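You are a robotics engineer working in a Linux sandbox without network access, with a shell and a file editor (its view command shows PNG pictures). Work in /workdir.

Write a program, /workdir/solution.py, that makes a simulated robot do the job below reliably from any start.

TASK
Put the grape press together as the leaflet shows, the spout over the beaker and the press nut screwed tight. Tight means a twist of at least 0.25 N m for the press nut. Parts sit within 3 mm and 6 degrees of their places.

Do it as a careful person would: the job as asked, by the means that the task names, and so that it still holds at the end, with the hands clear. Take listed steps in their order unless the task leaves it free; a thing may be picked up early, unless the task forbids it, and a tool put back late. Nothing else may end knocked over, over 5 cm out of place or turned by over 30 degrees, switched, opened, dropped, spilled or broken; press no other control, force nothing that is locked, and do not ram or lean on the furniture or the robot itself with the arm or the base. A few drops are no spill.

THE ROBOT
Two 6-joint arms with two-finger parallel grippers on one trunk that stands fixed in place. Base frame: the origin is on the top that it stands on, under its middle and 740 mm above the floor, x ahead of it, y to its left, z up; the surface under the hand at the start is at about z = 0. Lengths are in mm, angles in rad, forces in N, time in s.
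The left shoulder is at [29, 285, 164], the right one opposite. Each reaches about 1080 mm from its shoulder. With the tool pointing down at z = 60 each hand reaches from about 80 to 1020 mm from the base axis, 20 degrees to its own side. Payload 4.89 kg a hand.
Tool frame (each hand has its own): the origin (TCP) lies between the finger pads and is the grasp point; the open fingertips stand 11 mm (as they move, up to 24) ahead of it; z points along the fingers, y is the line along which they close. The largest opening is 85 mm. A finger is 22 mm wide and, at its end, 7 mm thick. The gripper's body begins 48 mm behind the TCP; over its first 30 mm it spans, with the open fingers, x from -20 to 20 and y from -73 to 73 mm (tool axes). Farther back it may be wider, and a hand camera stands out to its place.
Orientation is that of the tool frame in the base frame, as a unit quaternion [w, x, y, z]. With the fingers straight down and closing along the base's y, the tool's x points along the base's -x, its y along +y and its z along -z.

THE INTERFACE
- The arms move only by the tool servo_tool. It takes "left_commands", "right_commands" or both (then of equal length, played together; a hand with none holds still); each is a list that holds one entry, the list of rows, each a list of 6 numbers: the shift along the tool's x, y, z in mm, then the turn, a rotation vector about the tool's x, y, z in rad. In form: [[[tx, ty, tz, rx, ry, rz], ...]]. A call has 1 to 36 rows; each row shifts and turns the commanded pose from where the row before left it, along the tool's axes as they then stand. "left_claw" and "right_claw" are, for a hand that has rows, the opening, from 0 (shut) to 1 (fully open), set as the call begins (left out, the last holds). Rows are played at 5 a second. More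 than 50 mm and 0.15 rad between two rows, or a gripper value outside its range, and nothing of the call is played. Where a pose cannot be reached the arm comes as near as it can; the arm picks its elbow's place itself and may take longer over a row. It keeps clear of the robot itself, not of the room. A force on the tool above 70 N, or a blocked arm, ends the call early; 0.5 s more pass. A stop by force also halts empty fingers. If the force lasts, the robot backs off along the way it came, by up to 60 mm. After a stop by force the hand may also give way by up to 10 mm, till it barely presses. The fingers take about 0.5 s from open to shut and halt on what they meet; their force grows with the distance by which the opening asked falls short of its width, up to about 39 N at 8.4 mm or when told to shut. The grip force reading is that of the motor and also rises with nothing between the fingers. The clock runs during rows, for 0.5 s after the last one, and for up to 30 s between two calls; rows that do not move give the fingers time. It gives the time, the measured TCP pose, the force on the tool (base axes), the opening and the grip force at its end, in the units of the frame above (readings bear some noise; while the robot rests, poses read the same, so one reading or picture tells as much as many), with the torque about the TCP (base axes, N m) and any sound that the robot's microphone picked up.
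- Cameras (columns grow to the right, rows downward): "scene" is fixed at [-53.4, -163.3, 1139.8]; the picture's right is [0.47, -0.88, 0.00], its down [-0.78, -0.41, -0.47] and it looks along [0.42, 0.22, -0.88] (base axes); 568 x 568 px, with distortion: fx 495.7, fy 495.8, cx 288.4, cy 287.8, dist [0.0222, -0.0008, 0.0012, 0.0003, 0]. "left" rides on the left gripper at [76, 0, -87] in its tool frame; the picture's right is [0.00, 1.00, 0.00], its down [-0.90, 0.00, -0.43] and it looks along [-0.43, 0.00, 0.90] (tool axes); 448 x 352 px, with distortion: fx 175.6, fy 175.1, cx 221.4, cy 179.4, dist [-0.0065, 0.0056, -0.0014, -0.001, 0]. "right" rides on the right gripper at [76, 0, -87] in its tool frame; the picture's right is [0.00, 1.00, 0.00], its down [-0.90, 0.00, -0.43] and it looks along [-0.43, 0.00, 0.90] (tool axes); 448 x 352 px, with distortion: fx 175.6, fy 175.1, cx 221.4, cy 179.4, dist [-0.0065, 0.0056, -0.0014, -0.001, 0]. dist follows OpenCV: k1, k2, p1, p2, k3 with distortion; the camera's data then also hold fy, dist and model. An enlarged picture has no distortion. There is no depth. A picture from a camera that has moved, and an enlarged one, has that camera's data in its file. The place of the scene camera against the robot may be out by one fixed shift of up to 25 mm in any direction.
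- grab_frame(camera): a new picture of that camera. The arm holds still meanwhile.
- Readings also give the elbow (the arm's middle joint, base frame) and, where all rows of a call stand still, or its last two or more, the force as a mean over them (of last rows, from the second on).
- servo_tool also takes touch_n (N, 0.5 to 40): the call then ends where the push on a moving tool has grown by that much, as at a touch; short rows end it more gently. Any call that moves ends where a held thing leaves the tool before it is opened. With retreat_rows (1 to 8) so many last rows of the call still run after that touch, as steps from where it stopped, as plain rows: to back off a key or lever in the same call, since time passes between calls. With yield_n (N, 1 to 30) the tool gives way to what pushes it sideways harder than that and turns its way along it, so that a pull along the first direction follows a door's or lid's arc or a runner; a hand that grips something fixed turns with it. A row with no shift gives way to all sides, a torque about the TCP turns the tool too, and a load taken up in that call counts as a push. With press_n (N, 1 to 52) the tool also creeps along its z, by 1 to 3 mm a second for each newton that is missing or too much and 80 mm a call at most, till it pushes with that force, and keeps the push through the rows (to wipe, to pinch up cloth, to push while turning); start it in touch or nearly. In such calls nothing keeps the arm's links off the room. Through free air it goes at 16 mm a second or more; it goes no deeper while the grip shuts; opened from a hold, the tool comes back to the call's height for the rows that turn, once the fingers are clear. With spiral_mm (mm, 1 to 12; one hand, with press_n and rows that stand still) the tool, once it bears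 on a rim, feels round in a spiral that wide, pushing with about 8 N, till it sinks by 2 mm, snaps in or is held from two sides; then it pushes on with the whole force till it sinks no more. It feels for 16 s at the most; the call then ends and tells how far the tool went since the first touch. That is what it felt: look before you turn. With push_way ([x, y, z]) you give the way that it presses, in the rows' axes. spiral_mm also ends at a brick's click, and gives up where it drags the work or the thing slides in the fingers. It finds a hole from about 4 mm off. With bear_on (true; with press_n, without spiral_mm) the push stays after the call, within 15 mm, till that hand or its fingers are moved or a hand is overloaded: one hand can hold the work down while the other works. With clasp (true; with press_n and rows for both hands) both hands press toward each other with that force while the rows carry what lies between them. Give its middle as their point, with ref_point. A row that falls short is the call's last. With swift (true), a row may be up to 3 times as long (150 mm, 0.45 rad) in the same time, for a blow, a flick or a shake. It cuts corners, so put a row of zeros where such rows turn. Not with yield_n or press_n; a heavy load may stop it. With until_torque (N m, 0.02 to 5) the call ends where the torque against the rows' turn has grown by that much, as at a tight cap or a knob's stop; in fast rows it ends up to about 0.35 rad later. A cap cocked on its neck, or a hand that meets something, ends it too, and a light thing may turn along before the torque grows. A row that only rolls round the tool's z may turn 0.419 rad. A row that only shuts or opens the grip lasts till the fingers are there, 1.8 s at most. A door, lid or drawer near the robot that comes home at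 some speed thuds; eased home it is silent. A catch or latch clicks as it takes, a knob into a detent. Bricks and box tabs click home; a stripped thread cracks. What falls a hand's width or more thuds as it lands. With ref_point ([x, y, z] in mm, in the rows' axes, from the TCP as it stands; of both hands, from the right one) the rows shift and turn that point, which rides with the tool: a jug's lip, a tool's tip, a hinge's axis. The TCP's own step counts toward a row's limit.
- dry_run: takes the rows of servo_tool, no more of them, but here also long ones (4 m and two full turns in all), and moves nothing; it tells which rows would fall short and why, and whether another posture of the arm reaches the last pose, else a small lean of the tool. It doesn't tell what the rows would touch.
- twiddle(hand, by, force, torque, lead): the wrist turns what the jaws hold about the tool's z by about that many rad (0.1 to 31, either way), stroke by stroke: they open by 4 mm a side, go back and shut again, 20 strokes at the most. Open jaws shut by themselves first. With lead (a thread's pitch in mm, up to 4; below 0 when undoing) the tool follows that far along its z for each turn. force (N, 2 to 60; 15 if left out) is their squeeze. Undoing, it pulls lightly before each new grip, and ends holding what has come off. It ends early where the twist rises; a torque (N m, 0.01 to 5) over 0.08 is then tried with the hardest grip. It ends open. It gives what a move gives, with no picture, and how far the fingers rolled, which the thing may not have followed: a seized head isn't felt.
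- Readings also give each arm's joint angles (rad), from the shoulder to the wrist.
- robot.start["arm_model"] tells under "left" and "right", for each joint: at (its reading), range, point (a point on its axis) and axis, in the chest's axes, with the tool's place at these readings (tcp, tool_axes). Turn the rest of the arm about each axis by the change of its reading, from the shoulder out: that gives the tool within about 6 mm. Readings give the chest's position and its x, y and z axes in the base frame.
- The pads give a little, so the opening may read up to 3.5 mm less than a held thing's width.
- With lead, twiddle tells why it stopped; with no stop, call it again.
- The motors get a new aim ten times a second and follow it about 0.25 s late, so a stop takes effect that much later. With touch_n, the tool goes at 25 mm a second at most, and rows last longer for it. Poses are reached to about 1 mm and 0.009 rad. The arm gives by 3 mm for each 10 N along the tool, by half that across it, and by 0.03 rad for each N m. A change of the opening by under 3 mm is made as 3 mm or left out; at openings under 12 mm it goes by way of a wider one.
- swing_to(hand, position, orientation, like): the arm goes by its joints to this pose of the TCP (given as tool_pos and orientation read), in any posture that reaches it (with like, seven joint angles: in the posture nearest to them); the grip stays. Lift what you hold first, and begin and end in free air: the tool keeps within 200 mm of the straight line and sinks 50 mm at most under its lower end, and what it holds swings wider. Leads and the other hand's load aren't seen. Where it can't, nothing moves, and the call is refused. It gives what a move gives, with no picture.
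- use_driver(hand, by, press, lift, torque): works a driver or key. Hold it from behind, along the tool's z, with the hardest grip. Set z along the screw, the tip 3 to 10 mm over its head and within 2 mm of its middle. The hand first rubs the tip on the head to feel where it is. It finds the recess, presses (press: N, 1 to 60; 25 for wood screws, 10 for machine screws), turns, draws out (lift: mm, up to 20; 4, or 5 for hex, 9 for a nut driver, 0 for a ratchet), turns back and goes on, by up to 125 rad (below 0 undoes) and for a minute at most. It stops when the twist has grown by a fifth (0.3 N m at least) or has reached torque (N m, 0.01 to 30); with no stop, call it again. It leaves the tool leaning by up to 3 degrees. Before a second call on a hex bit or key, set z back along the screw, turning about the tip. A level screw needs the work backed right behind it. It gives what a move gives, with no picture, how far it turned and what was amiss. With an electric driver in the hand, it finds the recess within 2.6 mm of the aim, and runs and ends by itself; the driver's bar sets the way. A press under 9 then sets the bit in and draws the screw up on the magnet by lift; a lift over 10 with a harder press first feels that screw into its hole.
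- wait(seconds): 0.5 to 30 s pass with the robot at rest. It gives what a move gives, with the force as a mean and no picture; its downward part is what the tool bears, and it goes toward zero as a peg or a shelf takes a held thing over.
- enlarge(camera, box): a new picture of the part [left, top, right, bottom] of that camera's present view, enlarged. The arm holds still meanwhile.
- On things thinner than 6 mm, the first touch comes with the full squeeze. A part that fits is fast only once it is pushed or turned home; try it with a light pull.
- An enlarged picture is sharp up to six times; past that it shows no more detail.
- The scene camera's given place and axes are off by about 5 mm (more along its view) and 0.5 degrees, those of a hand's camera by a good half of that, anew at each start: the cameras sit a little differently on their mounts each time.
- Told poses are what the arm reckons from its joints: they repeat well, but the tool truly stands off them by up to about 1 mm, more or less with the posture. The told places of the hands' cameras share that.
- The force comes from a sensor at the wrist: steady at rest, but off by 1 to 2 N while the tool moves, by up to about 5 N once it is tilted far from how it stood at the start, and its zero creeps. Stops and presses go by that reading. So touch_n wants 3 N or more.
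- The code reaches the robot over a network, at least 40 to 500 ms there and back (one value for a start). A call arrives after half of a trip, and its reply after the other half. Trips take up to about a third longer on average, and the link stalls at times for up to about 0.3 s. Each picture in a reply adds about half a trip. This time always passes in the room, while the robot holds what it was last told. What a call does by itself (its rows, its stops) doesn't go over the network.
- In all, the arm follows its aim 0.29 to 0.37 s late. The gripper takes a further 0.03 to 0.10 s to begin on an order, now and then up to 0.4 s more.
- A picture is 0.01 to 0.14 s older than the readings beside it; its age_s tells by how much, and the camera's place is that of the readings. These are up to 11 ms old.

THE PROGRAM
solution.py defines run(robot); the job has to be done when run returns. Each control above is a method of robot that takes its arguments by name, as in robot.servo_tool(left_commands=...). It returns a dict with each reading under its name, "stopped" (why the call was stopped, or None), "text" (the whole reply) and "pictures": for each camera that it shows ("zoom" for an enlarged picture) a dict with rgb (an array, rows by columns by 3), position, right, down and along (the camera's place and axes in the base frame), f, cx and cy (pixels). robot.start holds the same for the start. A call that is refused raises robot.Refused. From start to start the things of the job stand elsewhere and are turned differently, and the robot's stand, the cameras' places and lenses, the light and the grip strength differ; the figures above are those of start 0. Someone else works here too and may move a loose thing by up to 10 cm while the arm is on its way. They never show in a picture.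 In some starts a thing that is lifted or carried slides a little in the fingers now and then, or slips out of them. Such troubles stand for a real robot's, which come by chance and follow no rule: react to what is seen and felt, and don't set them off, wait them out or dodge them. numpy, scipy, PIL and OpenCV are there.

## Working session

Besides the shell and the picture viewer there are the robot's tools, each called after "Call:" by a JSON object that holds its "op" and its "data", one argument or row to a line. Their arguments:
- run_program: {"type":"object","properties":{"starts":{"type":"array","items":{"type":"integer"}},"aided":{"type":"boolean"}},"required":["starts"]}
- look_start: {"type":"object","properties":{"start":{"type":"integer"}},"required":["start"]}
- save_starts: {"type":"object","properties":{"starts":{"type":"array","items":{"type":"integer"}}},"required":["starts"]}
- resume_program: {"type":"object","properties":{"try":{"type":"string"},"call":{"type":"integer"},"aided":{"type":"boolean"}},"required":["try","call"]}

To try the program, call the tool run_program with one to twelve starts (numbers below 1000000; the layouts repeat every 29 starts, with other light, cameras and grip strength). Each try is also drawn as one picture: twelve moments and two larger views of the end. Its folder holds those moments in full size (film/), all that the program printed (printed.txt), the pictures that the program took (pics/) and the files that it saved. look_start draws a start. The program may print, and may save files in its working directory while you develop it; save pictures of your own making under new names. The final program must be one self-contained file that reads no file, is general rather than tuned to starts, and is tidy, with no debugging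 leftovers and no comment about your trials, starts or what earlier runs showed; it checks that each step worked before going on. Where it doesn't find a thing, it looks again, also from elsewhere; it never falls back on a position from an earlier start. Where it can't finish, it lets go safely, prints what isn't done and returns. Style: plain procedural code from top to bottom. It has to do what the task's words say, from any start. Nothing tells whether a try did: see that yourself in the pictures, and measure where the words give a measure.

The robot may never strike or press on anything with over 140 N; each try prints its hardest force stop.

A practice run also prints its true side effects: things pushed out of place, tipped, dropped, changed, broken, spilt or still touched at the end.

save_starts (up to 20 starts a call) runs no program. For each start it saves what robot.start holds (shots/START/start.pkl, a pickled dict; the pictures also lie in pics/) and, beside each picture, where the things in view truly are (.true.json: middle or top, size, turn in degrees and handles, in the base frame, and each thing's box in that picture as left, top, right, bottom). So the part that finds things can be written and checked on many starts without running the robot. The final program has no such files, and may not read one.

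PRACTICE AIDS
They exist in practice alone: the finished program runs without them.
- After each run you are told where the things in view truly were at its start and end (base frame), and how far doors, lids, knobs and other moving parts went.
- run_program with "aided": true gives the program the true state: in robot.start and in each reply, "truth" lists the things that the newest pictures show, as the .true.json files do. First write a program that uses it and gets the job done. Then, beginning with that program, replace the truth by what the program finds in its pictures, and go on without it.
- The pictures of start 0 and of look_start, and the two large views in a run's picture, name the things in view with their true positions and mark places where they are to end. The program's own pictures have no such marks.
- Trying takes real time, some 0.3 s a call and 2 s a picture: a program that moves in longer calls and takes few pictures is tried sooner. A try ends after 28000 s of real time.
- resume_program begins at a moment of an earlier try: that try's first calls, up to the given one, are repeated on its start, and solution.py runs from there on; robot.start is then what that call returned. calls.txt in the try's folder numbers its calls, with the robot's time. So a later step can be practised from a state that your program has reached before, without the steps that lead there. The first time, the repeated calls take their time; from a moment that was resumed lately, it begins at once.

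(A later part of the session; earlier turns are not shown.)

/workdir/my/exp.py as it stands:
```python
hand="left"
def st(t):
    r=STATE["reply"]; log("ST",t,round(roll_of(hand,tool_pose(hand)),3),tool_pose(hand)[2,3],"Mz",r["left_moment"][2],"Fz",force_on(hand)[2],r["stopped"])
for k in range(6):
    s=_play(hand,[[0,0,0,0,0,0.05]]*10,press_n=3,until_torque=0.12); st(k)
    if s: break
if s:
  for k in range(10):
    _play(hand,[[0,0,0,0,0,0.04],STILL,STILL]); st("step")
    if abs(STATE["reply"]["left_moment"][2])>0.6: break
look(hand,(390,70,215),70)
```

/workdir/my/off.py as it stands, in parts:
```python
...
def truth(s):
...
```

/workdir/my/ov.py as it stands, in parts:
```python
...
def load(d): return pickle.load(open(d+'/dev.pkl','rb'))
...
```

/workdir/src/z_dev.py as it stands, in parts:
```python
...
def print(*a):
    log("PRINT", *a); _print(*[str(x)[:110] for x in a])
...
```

```bash
cd /workdir && cat src/d_look.py
```

```text
# ---------------------------------------------------------------- looking

def take_picture(hand, box):
    reply = STATE["robot"].enlarge(camera=hand, box=[int(round(edge)) for edge in box])
    return make_view(hand, reply["pictures"]["zoom"], tool_pose(hand), opening_of(hand))


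def look(hand, point, radius):
    """An enlarged picture of what lies within the radius of a point."""
    lens = STATE["lens"][hand]
    rows, columns = lens["rgb"].shape[:2]
    x, y, z = moved(inverse(camera_pose(hand, tool_pose(hand))), point)
    high = np.clip(lens["f"] * radius * length((x, y, z)) / z ** 2, rows / 12, rows / 2)
    wide = high * columns / rows
    column = np.clip(lens["cx"] + lens["f"] * x / z, wide, columns - wide)
    row = np.clip(lens["cy"] + lens["f"] * y / z, high, rows - high)
    return take_picture(hand, (column - wide, row - high, column + wide, row + high))


def overview(hand, x, y):
    """A wide picture of the table from high above this place."""
    travel(hand, shift(x, y, 400.0) @ DOWN, opening=FULL_OPENING)
    middle = STATE["lens"][hand]["cx"]
    return take_picture(hand, (middle - 130, 0, middle + 130, 204))


def look_down_on(hand, point, radius, earlier=(), slant=0.0):
    """Looks at a point from about this slant, and from well aside of the earlier views."""
    here, choices = tool_pose(hand), []
    sights = [unit(place_of(camera_pose(view["hand"], view["tool"])) - point) for view in earlier]
    height = max(VIEW_HEIGHT, point[2] + 90)
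    for dx, dy in np.mgrid[-200:201:40, -200:201:40].reshape(2, -1).T:
        for roll in {-1.6, -0.8, 0.0, 0.8, 1.6, round(roll_of(hand, here), 1)}:
            tool = tool_at(hand, (point[0] + dx, point[1] + dy, height), roll=roll)
            camera = camera_pose(hand, tool)
            x, y, z = moved(inverse(camera), point)
            if abs(x) < 0.6 * z and -0.75 * z < y < 0.05 * z - 0.5 * radius and strain(hand, tool) < 1.3:
                sight = unit(place_of(camera) - point)
                cost = abs(np.arccos(sight[2]) - slant) + 3 * strain(hand, tool) + abs(roll - roll_of(hand, here)) / 8
                cost += length(place_of(tool) - place_of(here)) / 1500
                choices.append((cost + sum(5 * max(0.0, 0.42 - length(sight - old)) for old in sights), tool))
    for _, tool in sorted(choices, key=lambda choice: choice[0])[:40:4]:
        if in_reach(hand, route(hand, here, tool, 30.0)):
            travel(hand, tool, opening=FULL_OPENING)
            return look(hand, point, radius)
    raise RuntimeError("no viewpoint is in reach")


def fitted_parts(stand):
    """The stand at this pose and what is on it already, as (name, pose)."""
    return [("stand", stand)] + [(name, stand @ seat) for name, seat in STATE["fitted"]]


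def press_bodies(hand, board=False):
    """The outlines of the press, of the beaker in its recess and maybe of the board, to be left out of a search."""
    names = [name for name, _ in STATE["fitted"]]
    bodies = [np.vstack([circle(85 if "pan" in names else 62, z, 12)[0] for z in (65, 100)] +
                        [circle(70 if "stave" in names else 25, 205, 12)[0]])]
    if "beaker" in names:
        bodies.append(np.vstack([circle(38, z, 12)[0] for z in (15, 100)]) + [RECESS_X + 8, 0, 0])
    if board:
        bodies.append([(x, y, BOARD_TOP) for x in (-185, 105) for y in (-105, 105)])
    return [moved(STATE["stand"][hand], body) for body in bodies]


def find_stand():
    """Finds the stand roughly, from above: by its colours or, with parts on it, near where it was."""
    park("right")
    for x, y in ((350, 50), (450, 150), (330, 200), (450, -50)):
        view = overview("left", x, y)
        starts = [(shift(*point[:2]), 180, 12) for _, point in spots("stand", view, count=2)]
        for start, swing, reach in [(STATE["stand"]["left"], 42, 110)] if STATE["fitted"] else starts:
            guesses = [start @ turn(z=angle) for angle in np.radians(np.arange(-swing, swing, 6))]
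            pose, score = best_fit("stand", guesses, [view], reach, (10, 10, 3, 0.002, 0.002, 0.1), keep=3)
            if support("stand", pose, view, fitted_parts(pose)[1:]) > (0.45 if STATE["fitted"] else 0.6):
                return shift(z=-pose[2, 3]) @ pose
    raise RuntimeError("the press stand was not found")


def calibrate(hand, pose):
    """Looks at the stand from many sides, and solves for its pose and for the camera's place on the hand."""
    park(other_hand(hand))
    x, y, _ = place_of(pose)
    STATE["stand"][hand], wide, close = pose, [], []
    for dx, dy, roll in ((0, 110, 0.0), (0, 0, -2.1), (0, 0, 0.0), (0, 0, 2.1), (0, -110, 0.0)):
        tool = tool_at(hand, (x + dx, y + dy * side_of(hand), 280.0), roll=roll)
        if in_reach(hand, [tool]):
            travel(hand, tool, opening=FULL_OPENING)
            wide.append(look(hand, moved(pose, (0, 0, 100)), 135 if STATE["fitted"] else 95))
            if dy == 0:
                close.append(look(hand, moved(pose, (0, 0, 212)), 20))
    if len(close) < 2:
        raise RuntimeError("the stand is out of reach")
    loose = (10, 10, 0.3, 0.001, 0.001, 0.1)
    for views, reaches in ((wide, (24, 16, 10, 6, 4, 3)), (wide + close, (8, 5, 3, 3))):
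        pose = refine("stand", pose, views, loose, reaches, fitted_parts(pose)[1:], calibrate=not STATE["fitted"])
    if np.mean([support("stand", pose, view, fitted_parts(pose)[1:]) for view in wide]) < 0.5:
        raise RuntimeError("the stand could not be measured")
    STATE["stand"][hand] = pose


def measure_stand():
    """Finds the stand and measures it with both hands."""
    for tries_left in (2, 1, 0):
        try:
            calibrate("left", find_stand())
            return calibrate("right", STATE["stand"]["left"])
        except RuntimeError:
            if not tries_left:
                raise


def stand_is_there(hand, load=()):
    """Whether a new picture shows the stand where it was measured; load is what the hand holds."""
    stand = STATE["stand"][hand]
    view = look(hand, moved(stand, (-30, 0, 50)), 150)
    others = [*fitted_parts(stand)[1:], *load]
    pose, score = best_fit("stand", [stand], [view], 0, (5, 5, 0.3, 0.001, 0.001, 0.03), others)
    return score > 0.2 and length(place_of(pose) - place_of(stand)) < 4


def find_wall():
    """The y of the table's left edge, where a wall may stand."""
    travel("left", shift(370, 330, 400) @ DOWN, opening=FULL_OPENING)
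    rows, columns = STATE["lens"]["left"]["rgb"].shape[:2]
    view = take_picture("left", (columns / 2, 0, columns, rows / 2))
    grid = np.stack(np.mgrid[200:460:4.0, NEAREST_WALL - 40:800:4.0], -1)
    table = plan_of(view, likeness(colour_features(view), "table"), grid, 0.0).mean(0)
    beyond = (table < 0.4 * table.max()) & (np.arange(len(table)) > np.argmax(table))
    return max(NEAREST_WALL, grid[0, np.argmax(beyond), 1] - 5)


def note_loose_parts(hand, view):
    """Keeps the places of the parts that lie about in a view, to stay clear of them."""
    middle = place_of(camera_pose(hand, view["tool"]))[:2]
    seen = [part for part in STATE["loose"] if length(part[2][:2, 3] - middle) > 230]
    left = [name for name, _ in STEPS[1 + len(STATE["fitted"]):] if name in LOOKS]
    for name in set(left):
        for score, (x, y, _) in spots(name, view, press_bodies(hand, board=True), left.count(name)):
            pose, limbs = shift(x, y, MAT_TOP), {"pan": SPOUT, "nut": NUT_BAR}.get(name)
            if score > 1:
                seen.append((score, name, red_way(view, pose, np.arange(0, 6.3, 0.1), limbs) if limbs else pose))
    STATE["loose"] = []
    for score, name, pose in sorted(seen, key=lambda part: -part[0]):
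        if name in left and all(length(place_of(pose) - place_of(part[2])) > 40 for part in STATE["loose"]):
            STATE["loose"].append((score, name, pose))
            left.remove(name)


def guesses_at(name, point):
    """Poses in which a part may lie at this point: upright, or propped on the edge of a mat."""
    height = SIZES[name][1]
    tilts = {"pan": (), "nut": (), "washer": (), "hoop": (0.2,), "plate": (0.3,), "strainer": (0.3,)}.get(name, (0.25, 0.5))
    turns = [turn(z=np.radians(a)) for a in {"pan": range(0, 36, 6), "nut": range(0, 180, 8)}.get(name, (0,))]
    turns += [turn(tilt * np.cos(a), tilt * np.sin(a)) for tilt in tilts for a in np.radians(np.arange(0, 360, 30))]
    feet = (MAT_TOP + 8, MAT_TOP) if name == "washer" else (MAT_TOP, 2.0)
    return [shift(*point[:2], foot + height / 2) @ each @ shift(z=-height / 2) for each in turns for foot in feet]


def measure(hand, name, point):
    """The pose of a part near this point from two close views, or None if it is not there."""
    others, loose = fitted_parts(STATE["stand"][hand]), (10, 10, 5, 0.15, 0.15, 0.15)
    views = [look_down_on(hand, point, SIZES[name][0] + 35)]
    pose, score = best_fit(name, guesses_at(name, point), views, 35, loose, others)
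    if score < 0.3:
        return None
    point = moved(pose, (0, 0, SIZES[name][1] / 2))
    views.append(look_down_on(hand, point, SIZES[name][0] + 22, views))
    pose, score = best_fit(name, [pose] + guesses_at(name, point), views, 8, loose, others, keep=8)
    if name == "pan":
        pose, score = best_fit(name, [red_way(views[1], pose, SOCKET_ANGLES, SPOUT)], views, 0, loose, others)
    return pose if score > 0.4 else None


def find_part(name, hand):
    """The pose of a loose part. It is sought on this hand's side of the table first, doubtful sightings last."""
    doubtful = []
    for hand in (hand, other_hand(hand)):
        park(other_hand(hand))
        for x, y in ((370, 330), (520, 260), (370, 60), (400, 420)):
            view = overview(hand, x, side_of(hand) * y)
            note_loose_parts(hand, view)
            for score, point in spots(name, view, press_bodies(hand), 2):
                score *= 1.0 if point[0] < WORK_DEPTH + 100 else 0.5
                if score < 0.6:
                    doubtful.append((score, hand, point))
                elif (pose := measure(hand, name, point)) is not None:
                    return pose
    for _, hand, point in sorted(doubtful, key=lambda sighting: -sighting[0])[:6]:
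        park(other_hand(hand))
        if (pose := measure(hand, name, point)) is not None:
            return pose
    raise RuntimeError(f"the {name} was not found")


def find_rack(hand):
    """Finds the rack and the staves that stand in it."""
    park(other_hand(hand))
    loose = (15, 15, 0.5, 0.002, 0.002, 0.1)
    for x, y in ((470, 230), (560, 330), (400, 130)):
        view = overview(hand, x, side_of(hand) * y)
        rack, score = best_fit("rack", rack_guesses(view, press_bodies(hand, board=True)), [view], 35, loose, keep=3)
        if score > 0.45:
            STATE["rack"] = rack
            STATE["staves"] = [rack @ shift(x, y) for x, y in RACK_PLACES]
            return
    raise RuntimeError("the rack of staves was not found")


def find_stave():
    """The pose of the next stave."""
    if not STATE["staves"]:
        raise RuntimeError("no stave is left in the rack")
    return STATE["staves"][0]
```

```bash
cd /workdir && cat src/e_job.py
```

```text
# ---------------------------------------------------------------- gripping

def grip_on(name, angle, way, lean):
    """The tool's pose in the part's frame."""
    (x, y, z), width, reach, _, _ = GRIPS[name]
    return turn(z=angle) @ shift(x, way * y, z) @ turn(y=lean) @ DOWN @ shift(z=reach - fingertip(width))


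def hang_of(name, grip):
    """How far a held part reaches below the TCP."""
    return max(30.0, grip[2, 3])


def plan_grip(hand, name, pose, seat):
    """The best grip that the hand can take the part with and bring it to its seat, and that seat as turned for it."""
    _, width, _, (coming, _), leans = GRIPS[name]
    points, around = gripper_points(width + coming), np.radians(np.arange(0, 360, 15))
    ends = np.radians([0, 180])
    takes = {"pan": SOCKET_ANGLES, "stave": ends, "nut": ends}.get(name, around)
    lying = loose_columns(moved(pose, (0, 0, SIZES[name][1] / 2))) + stand_columns(hand)
    lying += [(*shoulder[:2], *COLLAR) for shoulder in STATE["shoulder"].values()]
    standing = loose_columns(place_of(pose)) + (stand_columns(hand) if name == "beaker" else [])

    def cost_of(tool, columns):
        room, body = clearance(hand, tool, points, columns), moved(tool, points)
        beyond = body[:, 0].max() - max(tool[0, 3] + 25, WORK_DEPTH + 50)
        return (max(0.0, 20 - room) / 8 + 20 * (room < 2) + 3 * strain(hand, tool) + max(0.0, beyond) / 40
                + max(0.0, MAT_TOP + 4 - body[:, 2].min()) / 3 + abs(roll_of(hand, tool)) / 10)

    choices = []
    for lean in leans:
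        for way in ((1, -1) if GRIPS[name][0][1] else (1,)):
            puts = {"stave": ends, "hoop": SOCKET_ANGLES + np.radians(18), "pan": takes}.get(name, around)
            costs = [cost_of(seat @ grip_on(name, put, way, lean), standing) for put in puts]
            for index, take in enumerate(takes):
                grip = grip_on(name, take, way, lean)
                if strain(hand, pose @ grip) < 1.3 and not (name == "pan" and grip[0, 3] > 60):
                    best = index if name == "pan" else int(np.argmin(costs))
                    choices.append((cost_of(pose @ grip, lying) + costs[best] + 2 * abs(lean), grip,
                                    seat @ turn(z=puts[best] - take)))
    for cost, grip, turned in sorted(choices, key=lambda choice: choice[0])[:50]:
        taken, hang = pose @ shift(z=-3) @ grip, hang_of(name, grip)
        way_in = route(hand, tool_pose(hand), pose @ shift(z=HOVER) @ grip, 30.0)
        way_in += [shift(-5, y) @ taken for y in (-5, 5)]
        if cost < 20 and in_reach(hand, way_in + route(hand, taken, turned @ grip, hang)):
            return grip, turned
    return None


def in_hand(hand, name, grip):
    """Measures a part between the fingers, where it may have slid. Gives its pose in the tool frame, and the view."""
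    tool = tool_pose(hand)
    held, (radius, height) = inverse(grip), SIZES[name]
    view = look(hand, moved(tool @ held, (0, 0, height / 2)), min(np.hypot(radius, height / 2), 85) + 12)
    guesses = [shift(*(-slide * tool[2, :3] + [x, 0, 0])) @ held for slide in (0, 3, 6) for x in (0, -2, 2)]
    loose = (2, 0.3, 2, 0.004, 0.1, 0.002) if name == "stave" else (2, 1, 2, 0.03, 0.1, 0.03)
    if GRIPS[name][0][1]:
        # What is held by its rim can sag.
        sag = np.cross(place_of(held), -tool[2, :3])
        guesses += [turned_about(each, (0, 0, 18), angle * unit(sag)) for angle in (0.05, 0.1, 0.15, 0.2) for each in guesses]
        loose = (2, 2, 4, 0.1, 0.1, 0.03)
    pose, score = best_fit(name, guesses, [{**view, "tool": np.eye(4)}], 0, loose)
    if score < 0.3:
        raise RuntimeError(f"the {name} is not seen in the fingers")
    return pose, view


def pick_up(hand, name, pose, grip):
    """Takes a part and lifts it clear."""
    _, width, _, (coming, _), _ = GRIPS[name]
    travel(hand, pose @ shift(z=HOVER) @ grip, opening=width + coming)
    middle = (0, 0, SIZES[name][1] * (0.8 if name == "stave" else 0.5))
    view = look(hand, moved(pose, middle), min(SIZES[name][0], 85) + 20)
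    loose = (3, 3, 0.3, 0.01, 0.01, 0.01) if name == "stave" else (3, 3, 0.7, 0.01, 0.01, 0.02)
    pose, score = best_fit(name, [pose], [view], 4, loose, [("bars", STATE["rack"])])
    if score < 0.3:
        raise RuntimeError(f"the {name} is no longer where it was")
    settle(hand, pose @ shift(z=GRIPS[name][2] + 10) @ grip)
    if feel(hand, pose @ grip, 4.0, 5.0) and length(place_of(tool_pose(hand)) - place_of(pose @ grip)) > 4:
        raise RuntimeError(f"the fingers met something beside the {name}")
    set_opening(hand, 0.0)
    if not width - 5 < opening_of(hand) < width + 3:
        raise RuntimeError(f"the fingers missed the {name}")
    STATE["loose"] = [part for part in STATE["loose"] if length(place_of(part[2]) - place_of(pose)) > 35]
    STATE["staves"] = [stave for stave in STATE["staves"] if length(place_of(stave) - place_of(pose)) > 15]
    STATE["held"], up = tool_pose(hand), pose[:3, 2]
    for shoulder in STATE["shoulder"].values():
        out = (place_of(pose) - shoulder) * [1, 1, 0]
        under = COLLAR[0] + 6 + SIZES[name][0] - length(out)
        if under > 0:
            raised = shift(*2 * up) @ tool_pose(hand)
            go(hand, raised, shift(*under * unit(out - (out @ up) * up)) @ raised, step=3.0)
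            STATE["held"] = tool_pose(hand)
    go(hand, shift(*25 * up) @ tool_pose(hand), step=8.0)


# ---------------------------------------------------------------- putting in place

def socket_seat(hand, seat, view, stave):
    """A stave's seat corrected by a new sight of the pan, which has some play on the stand."""
    index = [name for name, _ in STATE["fitted"]].index("pan")
    known = STATE["stand"][hand] @ STATE["fitted"][index][1]
    others = [part for part in fitted_parts(STATE["stand"][hand]) if part[0] != "pan"] + [("stave", stave)]
    guesses = [known @ turn(z=angle) for angle in (0, -0.02, 0.02)]
    pan, score = best_fit("pan", guesses, [view], 0, (0.5, 0.5, 0.2, 0.001, 0.001, 0.02), others)
    return pan @ inverse(known) @ seat if score > 0.4 else seat


def lower(hand, name, seat, grip, entry):
    """Brings a held part down to its seat; entry is the height above that at which it meets its guide."""
    def height():
        return tool_pose(hand)[2, 3] - seated[2, 3]

    for _ in range(3):
        travel(hand, shift(z=entry + 12) @ seat @ grip, hang_of(name, grip))
        held, view = in_hand(hand, name, grip)
        if not stand_is_there(hand, [(name, view["tool"] @ held)]):
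            raise RuntimeError("the stand has moved")
        seated = (socket_seat(hand, seat, view, view["tool"] @ held) if name == "stave" else seat) @ inverse(held)
        lowest = max(0.0, PALM_LIMIT - seated[2, 3]) if name == "plate" else 0.0
        settle(hand, shift(z=entry + 4) @ seated)
        goal = entry - 12 if entry > 20 else 0.0
        feel(hand, shift(z=goal - 3) @ seated, 2.0, 5.0)
        if height() > goal + 2.5:
            play(hand, [STILL], press_n=8, spiral_mm=4, push_way=[float(way) for way in -tool_pose(hand)[2, :3]])
            seated = shift(z=-height()) @ tool_pose(hand)
        if goal + 2.5 > height() > lowest + 6:
            feel(hand, shift(z=lowest or 5) @ seated, 10.0, 10.0)
        if goal and not lowest and height() < 8:
            feel(hand, shift(z=-4) @ seated, 1.5, 4.0)
        if height() < lowest + 2.5:
            return
        if feel(hand, shift(z=entry + 12 - height()) @ tool_pose(hand), 5.0, 10.0):
            STATE["held"] = None
            break
    raise RuntimeError(f"the {name} would not go on")


def let_go(hand, name):
    STATE["held"] = None
    set_opening(hand, GRIPS[name][1] + GRIPS[name][3][1])
    tool = tool_pose(hand)
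    go(hand, shift(z=30) @ tool, step=8.0)
    go(hand, shift(z=max(VIEW_HEIGHT - tool[2, 3], 40)) @ tool)


def recover(hand, name):
    """After a trouble: sets a part that is still held down where it was taken, and raises the hand."""
    try:
        if STATE["held"] is not None and opening_of(hand) > 1.0:
            travel(hand, shift(z=25) @ STATE["held"], SIZES[name][1] + 30.0)
            feel(hand, shift(z=-6) @ STATE["held"], 3.0, 5.0)
    except RuntimeError as trouble:
        print(f"{name}: {trouble}")
    try:
        let_go(hand, name)
    except RuntimeError as trouble:
        print(f"{name}: {trouble}")


def look_at_seat(hand, name, seat):
    """Measures from two sides what is on a part's seat. Gives the pose that fits best, and its support.

    Both poses are in the stand's frame.
    """
    middle, radius = moved(seat, (0, 0, SIZES[name][1] * 0.7)), min(SIZES[name][0], 95) + 15
    views = [look_down_on(hand, moved(STATE["stand"][hand], middle), radius, slant=0.3)]
    if not stand_is_there(hand):
        measure_stand()
        park(other_hand(hand))
        views = [look_down_on(hand, moved(STATE["stand"][hand], middle), radius, slant=0.3)]
    stand = STATE["stand"][hand]
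    views.append(look_down_on(hand, moved(stand, middle), radius, views, slant=0.3))
    turns = {"nut": range(0, 180, 6), "pan": range(-18, 18, 3)}.get(name, [0])
    guesses = [stand @ seat @ turn(z=np.radians(angle)) for angle in turns]
    loose, others = (2, 2, 3, 0.03, 0.03, 0.05), fitted_parts(stand)
    pose, score = best_fit(name, guesses, views, 3, loose, others)
    if name == "pan":
        pose, score = best_fit(name, [red_way(views[0], pose, SOCKET_ANGLES, SPOUT)], views, 0, loose, others)
    return inverse(stand) @ pose, score


def sits(name, pose, seat):
    miss = inverse(seat) @ pose
    middle = np.array([0, 0, SIZES[name][1] / 2])
    angle = length(turn_of(miss)) if name in ("pan", "stave") else tilt_of(miss)
    return length(moved(miss, middle) - middle) < 2.8 and angle < np.radians(5)


def seat_of(name, number):
    """A part's seat in the stand's frame, and the height above it at which the part meets its guide."""
    if name == "beaker":
        return shift(RECESS_X, 0, RECESS_FLOOR), 5.0
    if name == "stave":
        pan = dict(STATE["fitted"])["pan"]
        socket = turn(z=heading_of(pan) + SOCKET_ANGLES[number]) @ shift(SOCKET_RADIUS, 0, SOCKET_FLOOR)
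        return shift(*pan[:2, 3]) @ socket @ turn(z=np.pi / 2), 16.0
    height = SEAT_HEIGHTS[name] + number * SIZES[name][1]
    return shift(z=height) @ turn(z=np.pi), 15.0 if name == "hoop" else SPINDLE_TOP - height


def fit_part(name, number):
    """Finds a part, takes it, puts it on its seat and checks it there; tries anew if it is not there."""
    hand = "left" if name in ("beaker", "pan", "hoop", "washer", "nut") else "right"
    seat, entry = seat_of(name, number)
    pose = None
    for _ in range(6):
        felt = False
        try:
            if pose is None:
                pose = find_stave() if name == "stave" else find_part(name, hand)
            for hand in sorted(HANDS, key=lambda each: length(STATE["shoulder"][each] - place_of(pose))):
                park(other_hand(hand))
                plan = plan_grip(hand, name, pose, STATE["stand"][hand] @ seat)
                if plan:
                    break
            else:
                raise RuntimeError("neither hand can take it")
            pick_up(hand, name, pose, plan[0])
            lower(hand, name, plan[1], plan[0], entry)
            let_go(hand, name)
            felt = True
        except RuntimeError as trouble:
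            print(f"{name}: {trouble}")
            recover(hand, name)
        found, score = look_at_seat(hand, name, seat)
        pose = STATE["stand"][hand] @ found if score > (0.4 if felt else 0.62) else None
        if pose is not None and sits(name, found, seat):
            STATE["fitted"].append((name, found))
            return hand
    raise RuntimeError(f"the {name} could not be put in its place")


# ---------------------------------------------------------------- screwing

def twist_on(hand):
    """The torque with which the hand turns something clockwise, seen from above."""
    return float(STATE["reply"][hand + "_moment"][2])


def turn_nut(hand, nut):
    """Grips the nut's hub and turns it by half turns, then in small steps, until the twist is there."""
    _, width, _, (coming, _), _ = GRIPS["nut"]
    axis = place_of(STATE["stand"][hand])[:2]
    grips = [shift(*axis, nut[2, 3]) @ turn(z=heading_of(nut)) @ grip_on("nut", end, 1, 0.0) for end in (0, np.pi)]
    tool = min(grips, key=lambda grip: abs(roll_of(hand, grip) + 0.5))
    travel(hand, shift(z=20) @ tool, opening=width + coming)
    zero, near = twist_on(hand), False
    for _ in range(30):
        if feel(hand, tool, 10.0, 6.0):
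            raise RuntimeError("the fingers met the nut's bar")
        set_opening(hand, 0.0)
        if abs(opening_of(hand) - width) > 4:
            raise RuntimeError("the fingers missed the nut")
        while (room := 1.6 - roll_of(hand, tool_pose(hand))) > 0.1:
            if near:
                play(hand, [[0, 0, 0, 0, 0, 0.08], STILL, STILL])
                if twist_on(hand) - zero > NUT_TWIST:
                    return
                near = twist_on(hand) - zero > 0.12
            else:
                count = int(np.ceil(room / 0.27))
                stopped = play(hand, [[0, 0, 0, 0, 0, room / count]] * count, press_n=4, until_torque=0.15)
                near = stopped is not None or twist_on(hand) - zero > 0.12
        here = tool_pose(hand)
        tool = tool_at(hand, (*axis, here[2, 3]), roll=roll_of(hand, here) - np.pi)
        back = [[0, 0, 0, 0, 0, -np.pi / 8]] * 8
        if play(hand, [STILL] * 3 + [[0, 0, -20, 0, 0, 0], STILL] + back, width + coming):
            raise RuntimeError("the hand could not turn back")
    raise RuntimeError("the nut does not get tight")


def tighten_nut(hand):
    """Screws the nut down on the washer, and checks that it has got there."""
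    (_, nut), seat = STATE["fitted"].pop(), shift(z=NUT_TIGHT_HEIGHT)
    for _ in range(3):
        try:
            turn_nut(hand, STATE["stand"][hand] @ nut)
            tight = True
        except RuntimeError as trouble:
            print(f"nut: {trouble}")
            tight = False
        above = tool_pose(hand)[2, 3] - grip_on("nut", 0.0, 1, 0.0)[2, 3] - NUT_TIGHT_HEIGHT
        let_go(hand, "nut")
        nut, score = look_at_seat(hand, "nut", shift(z=np.clip(above - 3, 0, 12)) @ seat)
        if tight and score > 0.4 and sits("nut", nut, seat):
            return
    raise RuntimeError("the nut could not be screwed tight")


# ---------------------------------------------------------------- the job

def survey():
    """Finds the stand, the rack and the wall, and calibrates both hand cameras."""
    measure_stand()
    find_rack("right")
    park("right")
    STATE["wall"] = find_wall()


def do_step(name, number):
    if name == "stand":
        survey()
    elif name == "nut":
        tighten_nut(fit_part(name, number))
    else:
        fit_part(name, number)


def begin(robot):
    start = robot.start
    STATE.update(robot=robot, reply=start, lens=start["pictures"], mount={hand: np.zeros(6) for hand in HANDS},
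                 cast={}, stand={}, fitted=[], loose=[], rack=None, staves=[], held=None, shoulder={}, wall=NEAREST_WALL)
    for hand in HANDS:
        STATE["shoulder"][hand] = np.add(start["arm_model"][hand]["point"][0], start["chest position"])


def run(robot):
    begin(robot)
    to_do = list(STEPS)
    try:
        for hand in HANDS:
            go(hand, shift(z=max(0.0, 400 - tool_pose(hand)[2, 3])) @ tool_pose(hand))
        while to_do:
            do_step(*to_do[0])
            to_do.pop(0)
        print("The press is put together and its nut is tight.")
    except (RuntimeError, robot.Refused) as trouble:
        print(f"Stopped: {trouble}. Not done: {', '.join(name for name, _ in to_do)}.")
    for hand in HANDS:
        try:
            park(hand)
        except (RuntimeError, robot.Refused) as trouble:
            print(f"Not parked: {trouble}.")
```

```bash
cd /workdir && cat src/z_dev.py build.py; cat my/lg.sh my/sub.py
```

```text
# ================================================================ DEV ONLY
import pickle, time, traceback, glob, os
np.set_printoptions(precision=1, suppress=True, linewidth=200)
DEV = {"views": [], "fits": [], "calls": 0, "out": None}
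def log(*a):
    _print(f"[{DEV['calls']} t{STATE['reply']['time_s']:.0f}]", *a, file=DEV["out"], flush=True)
def fmt(p): return f"{place_of(p)} rv{np.degrees(turn_of(p))}"
class Spy:
    def __init__(self, robot): self.r = robot; self.start = robot.start; self.Refused = robot.Refused
    def __getattr__(self, name):
        def f(**k):
            DEV["calls"] += 1
            return getattr(self.r, name)(**k)
        return f
_make_view = make_view
def make_view(hand, picture, tool, opening):
    v = _make_view(hand, picture, tool, opening); v["id"] = len(DEV["views"])
    DEV["views"].append(dict(hand=hand, jpg=cv2.imencode(".png", picture["rgb"])[1], f=picture["f"], cx=picture["cx"], cy=picture["cy"], tool=tool, opening=opening))
    return v
_best_fit = best_fit
def best_fit(name, guesses, views, reach, loose, others=(), **k):
    pose, score = _best_fit(name, guesses, views, reach, loose, others, **k)
    inh = bool((views[0]["tool"] == np.eye(4)).all())
    DEV["fits"].append(dict(name=name, views=[v["id"] for v in views], pose=pose, score=score, others=list(others), inhand=inh, guess=guesses[0], mount=dict(STATE["mount"])))
    d = inverse(guesses[0]) @ pose
    log(f"fit#{len(DEV['fits'])-1} {name}{' inhand' if inh else ''} v{[v['id'] for v in views]} s{score:.2f} {place_of(pose)} tilt{np.degrees(tilt_of(pose)):.1f} d{fmt(d)}")
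    return pose, score
_play = play
def play(hand, rows, opening=None, **o):
    s = _play(hand, rows, opening, **o); r = STATE["reply"]
    short = [k + ':' + str(v)[:90] for k, v in r.items() if "reach" in k or "sound" in k or "heard" in k or "micro" in k]
    if s or o or short or (opening is not None and len(rows) == 1) or rows[0][5] == 0.08:
        log(f"play {hand} n{len(rows)} op{opening} {o} -> {place_of(tool_pose(hand))} F{force_on(hand)} M{r[hand+'_moment']} w{opening_of(hand)} g{r[hand+'_gripper_force']}", (s or "")[:110], short or "")
    return s
_go = go
def go(hand, *poses, **k):
    start = tool_pose(hand)
    try: _go(hand, *poses, **k)
    except RuntimeError:
        log("GOFAIL from", fmt(start), "via", [place_of(p) for p in poses], "at", fmt(tool_pose(hand)), STATE["reply"][hand + "_joint angles"], STATE["reply"]["text"][:500].replace("\n", " | "))
        raise
_settle = settle
def settle(hand, pose):
    c = DEV["calls"]; _settle(hand, pose); log(f"settle n{DEV['calls']-c} {place_of(tool_pose(hand)) - place_of(pose)} {1000*turn_of(tool_pose(hand) @ inverse(pose))}")
_plan_grip = plan_grip
def plan_grip(hand, name, pose, seat):
    c = DEV["calls"]; p = _plan_grip(hand, name, pose, seat)
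    if p: log(f"plan {hand} {name} dry{DEV['calls']-c} at{place_of(pose @ p[0])} z{(pose @ p[0])[:3,2]} roll{roll_of(hand, pose @ p[0]):.1f} strain{strain(hand, pose @ p[0]):.1f} put z{(p[1] @ p[0])[:3,2]} roll{roll_of(hand, p[1] @ p[0]):.1f}")
    else: log(f"plan {hand} {name} NONE dry{DEV['calls']-c}")
    return p
_note = note_loose_parts
def note_loose_parts(hand, view):
    _note(hand, view); log("loose v%d" % view["id"], " ".join(f"{n[:3]}{s:.1f}({p[0,3]:.0f},{p[1,3]:.0f})" for s, n, p in STATE["loose"]))
_do_step = do_step
def do_step(name, number):
    pickle.dump({k: v for k, v in STATE.items() if k not in ("robot", "reply")}, open(f"state_{STEPS.index((name, number))}.pkl", "wb"))
    log(f"=== STEP {STEPS.index((name, number))} {name} {number}")
    r = _do_step(name, number)
    if name == "stand":
        log("wall", STATE["wall"], "rack", fmt(STATE["rack"]))
        for h in HANDS: log(h, fmt(STATE["stand"][h]), STATE["mount"][h] * [1, 1, 1, 1000, 1000, 1000])
    return r
_print = print
def print(*a):
    log("PRINT", *a); _print(*[str(x)[:110] for x in a])
_recover = recover
def recover(hand, name):
    lost = STATE["held"] is not None and opening_of(hand) <= 1.0; p = place_of(tool_pose(hand))
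    log("RECOVER", hand, name, "lost" if lost else "", p, "from", None if STATE["held"] is None else place_of(STATE["held"]))
    _recover(hand, name)
    if lost: log("LOSTVIEW", overview(hand, 350, float(np.clip(p[1], -330, 330)))["id"])
_run = run
def run(robot):
    global STEPS
    DEV["out"] = open("log.txt", "w"); t = time.time(); robot = Spy(robot)
    try:
        if RESUME:
            STATE.update(held=None); STATE.update(pickle.loads(RESUME[1])); STATE.update(robot=robot, reply=robot.start)
            if EXP: exec(EXP, globals())
            for name, number in STEPS[RESUME[0]:LAST]: do_step(name, number)
        else:
            STEPS = STEPS[:LAST]; _run(robot)
    except Exception:
        log(traceback.format_exc()[-700:]); _print("EXC", traceback.format_exc()[-200:])
    log("end; real", round(time.time() - t), "s")
    pickle.dump({k: DEV[k] for k in ("views", "fits")}, open("dev.pkl", "wb"))
# usage: build.py final | dev [last] [run_dir step]
import sys,glob,pickle,re
a=sys.argv[1:]
s=''.join(open(f).read().rstrip()+'\n\n\n' for f in sorted(glob.glob('/workdir/src/[a-y]_*.py'))).rstrip()+'\n'
if a[0] in('dev','exp'):
    exp=open('/workdir/my/exp.py').read() if a[0]=='exp' else None
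    s+=open('/workdir/src/z_dev.py').read()
    s+=f"\nLAST={a[1] if len(a)>1 else 99}\n"
    if len(a)>2:
        st=pickle.load(open(f'{a[2]}/state_{a[3]}.pkl','rb'))
        import numpy as np
        st['lens']={h:{**st['lens'][h],'rgb':np.zeros((352,448,0))} for h in ('left','right')}
        s+=f"RESUME=({a[3]},{pickle.dumps(st)!r})\n"
        print(re.search(r'\[(\d+) t\d+\] === STEP '+a[3]+' ',open(a[2]+'/log.txt').read())[0])
    else: s+="RESUME=None\n"
    s+=f"EXP={exp!r}\n"
open('/workdir/solution.py','w').write(s)
compile(s,'solution.py','exec')
#!/bin/bash
# usage: lg.sh [run] : compact log
d=${1:-$(ls -d /workdir/runs/* | tail -1)}
grep -v '^  \|^$' $d/log.txt | sed "s/opNone //; s/'touch_n': /t/; s/stopped in row \([0-9]*\) ([a-z]* hand): the force on the tool changed.*now li/TOUCH\1/; s/  */ /g; s/-0\. /0 /g; s/\[ /[/g; s/ \]/]/g; s/play //; s/stopped in row \([0-9]*\) ([a-z]* hand): the force on the tool changed.*/TOUCH\1/; s/ M\[[^]]*\]//"
def sub(f,a,b,n=1):
    s=open(f).read(); assert s.count(a)>=1,(f,a); assert n==0 or s.count(a)==n,(f,a,s.count(a)); open(f,'w').write(s.replace(a,b))
def between(f,a,b,new):
    s=open(f).read(); i=s.index(a); j=s.index(b,i) if b else len(s); open(f,'w').write(s[:i]+new+s[j:])
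A,B,C,D,J,Z=['/workdir/src/'+n+'.py' for n in ('a_head','b_motion','c_vision','d_look','e_job','z_dev')]
```

```bash
cd /workdir && cat my/mv.py my/off.py | head -70; grep -n "LOSTVIEW\|RECOVER" runs/031_start81/log.txt | head; sed -n 1,400p runs/031_start81/log.txt | grep -n "rack" | head -5; python3 - <<'E'
import json
t=json.load(open('/workdir/shots/0/pics/000_scene.true.json')) if 0 else None
import glob
f=glob.glob('/workdir/shots/0/pics/*scene*.true.json')[0]
t=json.load(open(f))
print(str(t)[:2500])
E
```

```text
# usage: mv.py prefix cols scale start:item ... (item = fit id or vN)
import sys
exec(open('/workdir/my/ov.py').read().split("if __name__")[0])
ims=[]; cache={}
for a in sys.argv[4:]:
    s,it=a.split(':'); d=f'/workdir/runs/{sys.argv[1]}_start{s}'
    if d not in cache: cache={d:load(d)}
    D=cache[d]
    for it in it.split(','):
      if it[0]=='v':
        im=getview(D,int(it[1:]))['rgb']; cv2.putText(im,f'{s} {it}',(4,16),0,0.55,(255,255,0),1,cv2.LINE_AA); ims.append(im); continue
      F,vs=fitviews(D,int(it))
      ims+=[overlay(v,F['name'],F['pose'],F['others'],txt=f"{s} #{it} v{v['id']} {F['name']} {F['score']:.2f}") for v in vs]
sheet(ims,int(sys.argv[2]),float(sys.argv[3]))
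import sys,pickle,json,time
exec(open('/workdir/src/a_head.py').read()+open('/workdir/src/c_vision.py').read())
np.set_printoptions(precision=2,suppress=True,linewidth=200)
def reset(M=None):
    STATE.update(mount={h:np.zeros(6) for h in('left','right')},cast={})
    if M:
        for h in M: STATE['mount'][h]=np.r_[M[h][:3],M[h][3:]/1000]
def V(c):
    T=np.eye(4);T[:3,:3]=c['R'];T[:3,3]=c['p']
    v=make_view(c['hand'],c,T,c.get('width',85)); v['rgb']=c['rgb']; return v
def overlay(view,name,pose,others=(),scale=1,im=None):
    if im is None: im=cv2.resize(view['rgb'],None,fx=scale,fy=scale,interpolation=cv2.INTER_CUBIC)
    P,W=seen_edges(name,pose,view,others)
    if len(P):
      for u,v in (project(view,moved(pose,P))+.5)*scale-.5: cv2.circle(im,(int(round(u*16)),int(round(v*16))),11,(0,255,0),-1,cv2.LINE_AA,4)
    return im
def sheet(ims,cols=4,out='/workdir/my/v.png',scale=1):
    ims=list(ims)
    while len(ims)%cols: ims.append(0*ims[0])
    im=np.vstack([np.hstack(ims[i:i+cols]) for i in range(0,len(ims),cols)])[...,::-1]
    cv2.imwrite(out,cv2.resize(im,None,fx=scale,fy=scale,interpolation=cv2.INTER_AREA))
def truth(s):
    th={}
    for ss in (s%29,s%29+29):
      for c in ['scene','left','right']:
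        try:
            for t in json.load(open(f'/workdir/shots/{ss}/pics/000_{c}.true.json'))['things']: th.setdefault(t['name'],[]).append(t)
        except FileNotFoundError: pass
    return th
34:[117 t156] RECOVER left pan  [370.8 363.2  53.1] from None
70:[185 t257] RECOVER right strainer lost [ 219.2 -138.2  217.3] from [ 202.5 -170.8   43. ]
72:[190 t264] LOSTVIEW 57
86:[214 t293] RECOVER right strainer lost [ 209.2 -158.4   68.6] from [ 209.1 -158.6   43.3]
88:[219 t301] LOSTVIEW 65
201:[438 t618] RECOVER right stave lost [ 407.5 -169.2  365. ] from [ 453.  -309.9  126.8]
203:[443 t623] LOSTVIEW 115
249:[530 t741] RECOVER right stave  [400.8  11.2 295.2] from None
254:[541 t753] RECOVER right stave  [256.5  71.3 294.3] from None
259:[551 t763] RECOVER right stave  [375.6  -8.4 295.2] from None
4:[66 t85] fit#2 rack v[26] s0.75 [ 478.1 -253.6   13.4] tilt0.2 d[ 1.   2.4 -0.6] rv[ 0.2 -0.  10. ]
5:[70 t92] wall 631.0 rack [ 478.1 -253.6   13.4] rv[ 0.2  0.1 92. ]
248:[530 t741] PRINT stave: no stave is left in the rack
253:[541 t753] PRINT stave: no stave is left in the rack
258:[551 t763] PRINT stave: no stave is left in the rack
{'time_s': 0.0, 'things': [{'name': 'press stand', 'centre': [350.0, 70.0, 112.0], 'size': [190.0, 270.0, 225.0], 'yaw': -90.0, 'tilt': 0, 'foot_top_z': [0.0, 225.0], 'box': [213, 272, 334, 399]}, {'name': 'juice pan', 'centre': [403.0, 500.0, 27.0], 'size': [157.0, 186.0, 26.0], 'yaw': 178.0, 'tilt': 0, 'foot_top_z': [14.0, 40.0], 'box': [111, 219, 177, 273]}, {'name': 'top hoop', 'centre': [210.0, 463.0, 22.0], 'size': [130.0, 130.0, 18.0], 'yaw': -22.0, 'tilt': 12, 'foot_top_z': [-3.0, 47.0], 'box': [83, 283, 135, 335]}, {'name': 'enamel beaker', 'centre': [454.0, 240.0, 38.0], 'size': [52.0, 52.0, 47.0], 'yaw': -94.0, 'tilt': 0, 'foot_top_z':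 [14.0, 61.0], 'box': [225, 252, 247, 279]}, {'name': 'thrust washer', 'centre': [229.0, 323.0, 25.0], 'size': [41.0, 39.0, 5.0], 'yaw': -94.0, 'tilt': 0, 'foot_top_z': [22.0, 27.0], 'box': [152, 318, 169, 334]}, {'name': 'stave', 'centre': [453.0, -102.0, 64.0], 'size': [26.0, 9.0, 100.0], 'yaw': -90.0, 'tilt': 0, 'foot_top_z': [14.0, 114.0], 'box': [352, 306, 368, 329]}, {'name': 'stave', 'centre': [453.0, -158.0, 64.0], 'size': [26.0, 9.0, 100.0], 'yaw': -90.0, 'tilt': 0, 'foot_top_z': [14.0, 114.0], 'box': [374, 316, 392, 339]}, {'name': 'stave', 'centre': [454.0, -214.0, 64.0], 'size': [26.0, 9.0, 100.0], 'yaw': -90.0, 'tilt': 0, 'foot_top_z': [14.0, 114.0], 'box': [395, 327, 415, 349]}, {'name': 'stave', 'centre': [454.0, -270.0, 64.0], 'size': [26.0, 9.0, 100.0], 'yaw': -90.0, 'tilt': 0, 'foot_top_z': [14.0, 114.0], 'box': [418, 338, 439, 359]}, {'name': 'stave', 'centre': [454.0, -326.0, 64.0], 'size': [26.0, 9.0, 100.0], 'yaw': -90.0, 'tilt': 0, 'foot_top_z': [14.0, 114.0], 'box': [441, 349, 464, 370]}, {'name': 'stave', 'centre': [508.0, -101.0, 64.0], 'size': [26.0, 9.0, 100.0], 'yaw': -90.0, 'tilt': 0, 'foot_top_z': [14.0, 114.0], 'box': [361, 287, 377, 310]}, {'name': 'stave', 'centre': [508.0, -157.0, 64.0], 'size': [26.0, 9.0, 100.0], 'yaw': -90.0, 'tilt': 0, 'foot_top_z': [14.0, 114.0], 'box': [383, 298, 401, 320]}, {'name': 'stave', 'centre': [509.0, -213.0, 64.0], 'size': [26.0, 9.0, 100.0], 'yaw': -90.0, 'tilt': 0, 'foot_top_z': [14.0, 114.0], 'box': [404, 307, 423, 329]}, {'name': 'stave', 'centre': [509.0, -269.0, 64.0], 'size': [26.0, 9.0, 100.0], 'yaw': -90.0, 'tilt': 0, 'foot_top_z': [14.0, 114.0], 'box': [426, 318, 447, 340]}, {'name': 'stave', 'centre': [509.0, -325.0, 64.0], 'size': [26.0, 9.0, 100.0], 'yaw': -90.0, 'tilt': 0, 'foot_top_z': [14.0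, 114.0], 'box': [448, 328, 471, 349]}, {'n
```

```bash
cd /workdir && cat my/ov.py; python3 my/mv.py 031 2 1.0 81:v115,v26,v116,v117 && python3 - <<'E'
import sys
sys.argv=['x']
exec(open('/workdir/my/off.py').read())
import collections
R=collections.defaultdict(list)
for s in range(29):
    for n,l in truth(s).items():
        t=l[0]; R[n].append((*t['centre'][:2],t['foot_top_z'][1],max(t['size'][:2])))
for n,l in R.items():
    l=np.array(l); print(n,len(l),l.min(0),l.max(0))
E
```

```text
# usage: ov.py run_dir cols scale fit ids... (vN = raw view N)
import sys,glob,pickle
exec(''.join(open(f).read() for f in sorted(glob.glob('/workdir/src/[a-y]_*.py'))))
np.set_printoptions(precision=2,suppress=True,linewidth=200)
def load(d): return pickle.load(open(d+'/dev.pkl','rb'))
def getview(D,i,inhand=False):
    c=D['views'][i]; rgb=cv2.imdecode(c['jpg'],1); v=make_view(c['hand'],{**c,'rgb':rgb},np.eye(4) if inhand else c['tool'],c['opening']); v['rgb']=rgb; v['id']=i; return v
def overlay(view,name,pose,others=(),im=None,txt=''):
    im=view['rgb'].copy() if im is None else im
    P,W=seen_edges(name,pose,view,others)
    if len(P):
      for u,v in project(view,moved(pose,P)): cv2.circle(im,(int(round(u*16)),int(round(v*16))),9,(0,255,0),-1,cv2.LINE_AA,4)
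    cv2.putText(im,txt,(4,16),0,0.55,(255,255,0),1,cv2.LINE_AA); return im
def sheet(ims,cols=4,scale=1,out='/workdir/my/v.png'):
    ims=list(ims)
    while len(ims)%cols: ims.append(0*ims[0])
    im=np.vstack([np.hstack(ims[i:i+cols]) for i in range(0,len(ims),cols)])[...,::-1]
    cv2.imwrite(out,cv2.resize(im,None,fx=scale,fy=scale,interpolation=cv2.INTER_AREA if scale<1 else cv2.INTER_CUBIC))
def fitviews(D,k):
    F=D['fits'][k]; STATE['mount']=dict(F['mount']); return F,[getview(D,i,F['inhand']) for i in F['views']]
if __name__=='__main__':
    D=load(sys.argv[1]); ims=[]
    for a in sys.argv[4:]:
        if a[0]=='v':
            im=getview(D,int(a[1:]))['rgb']; cv2.putText(im,a,(4,16),0,0.55,(255,255,0),1,cv2.LINE_AA); ims.append(im); continue
        F,vs=fitviews(D,int(a))
        ims+=[overlay(v,F['name'],F['pose'],F['others'],txt=f"#{a} v{v['id']} {F['name']} {F['score']:.2f}") for v in vs]
    sheet(ims,int(sys.argv[2]),float(sys.argv[3]))
press stand 29 [226. -30. 225. 270.] [391. 134. 225. 270.]
juice pan 29 [383. 317.  40. 186.] [447. 553.  40. 186.]
top hoop 25 [193. 316.  32. 130.] [258. 534.  48. 130.]
enamel beaker 29 [406.  79.  47.  52.] [536. 310.  68.  52.]
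thrust washer 27 [202. 204.  27.  41.] [255. 376.  27.  41.]
stave 29 [ 390. -205.  114.   26.] [469. -48. 114.  26.]
strainer disc 29 [ 210. -227.   31.   85.] [371. -75.  46.  85.]
pressing plate 9 [ 273. -469.   69.   85.] [ 376. -191.   81.   85.]
spacer block 3 [ 136. -295.   36.   51.] [ 210. -227.   48.   51.]
```

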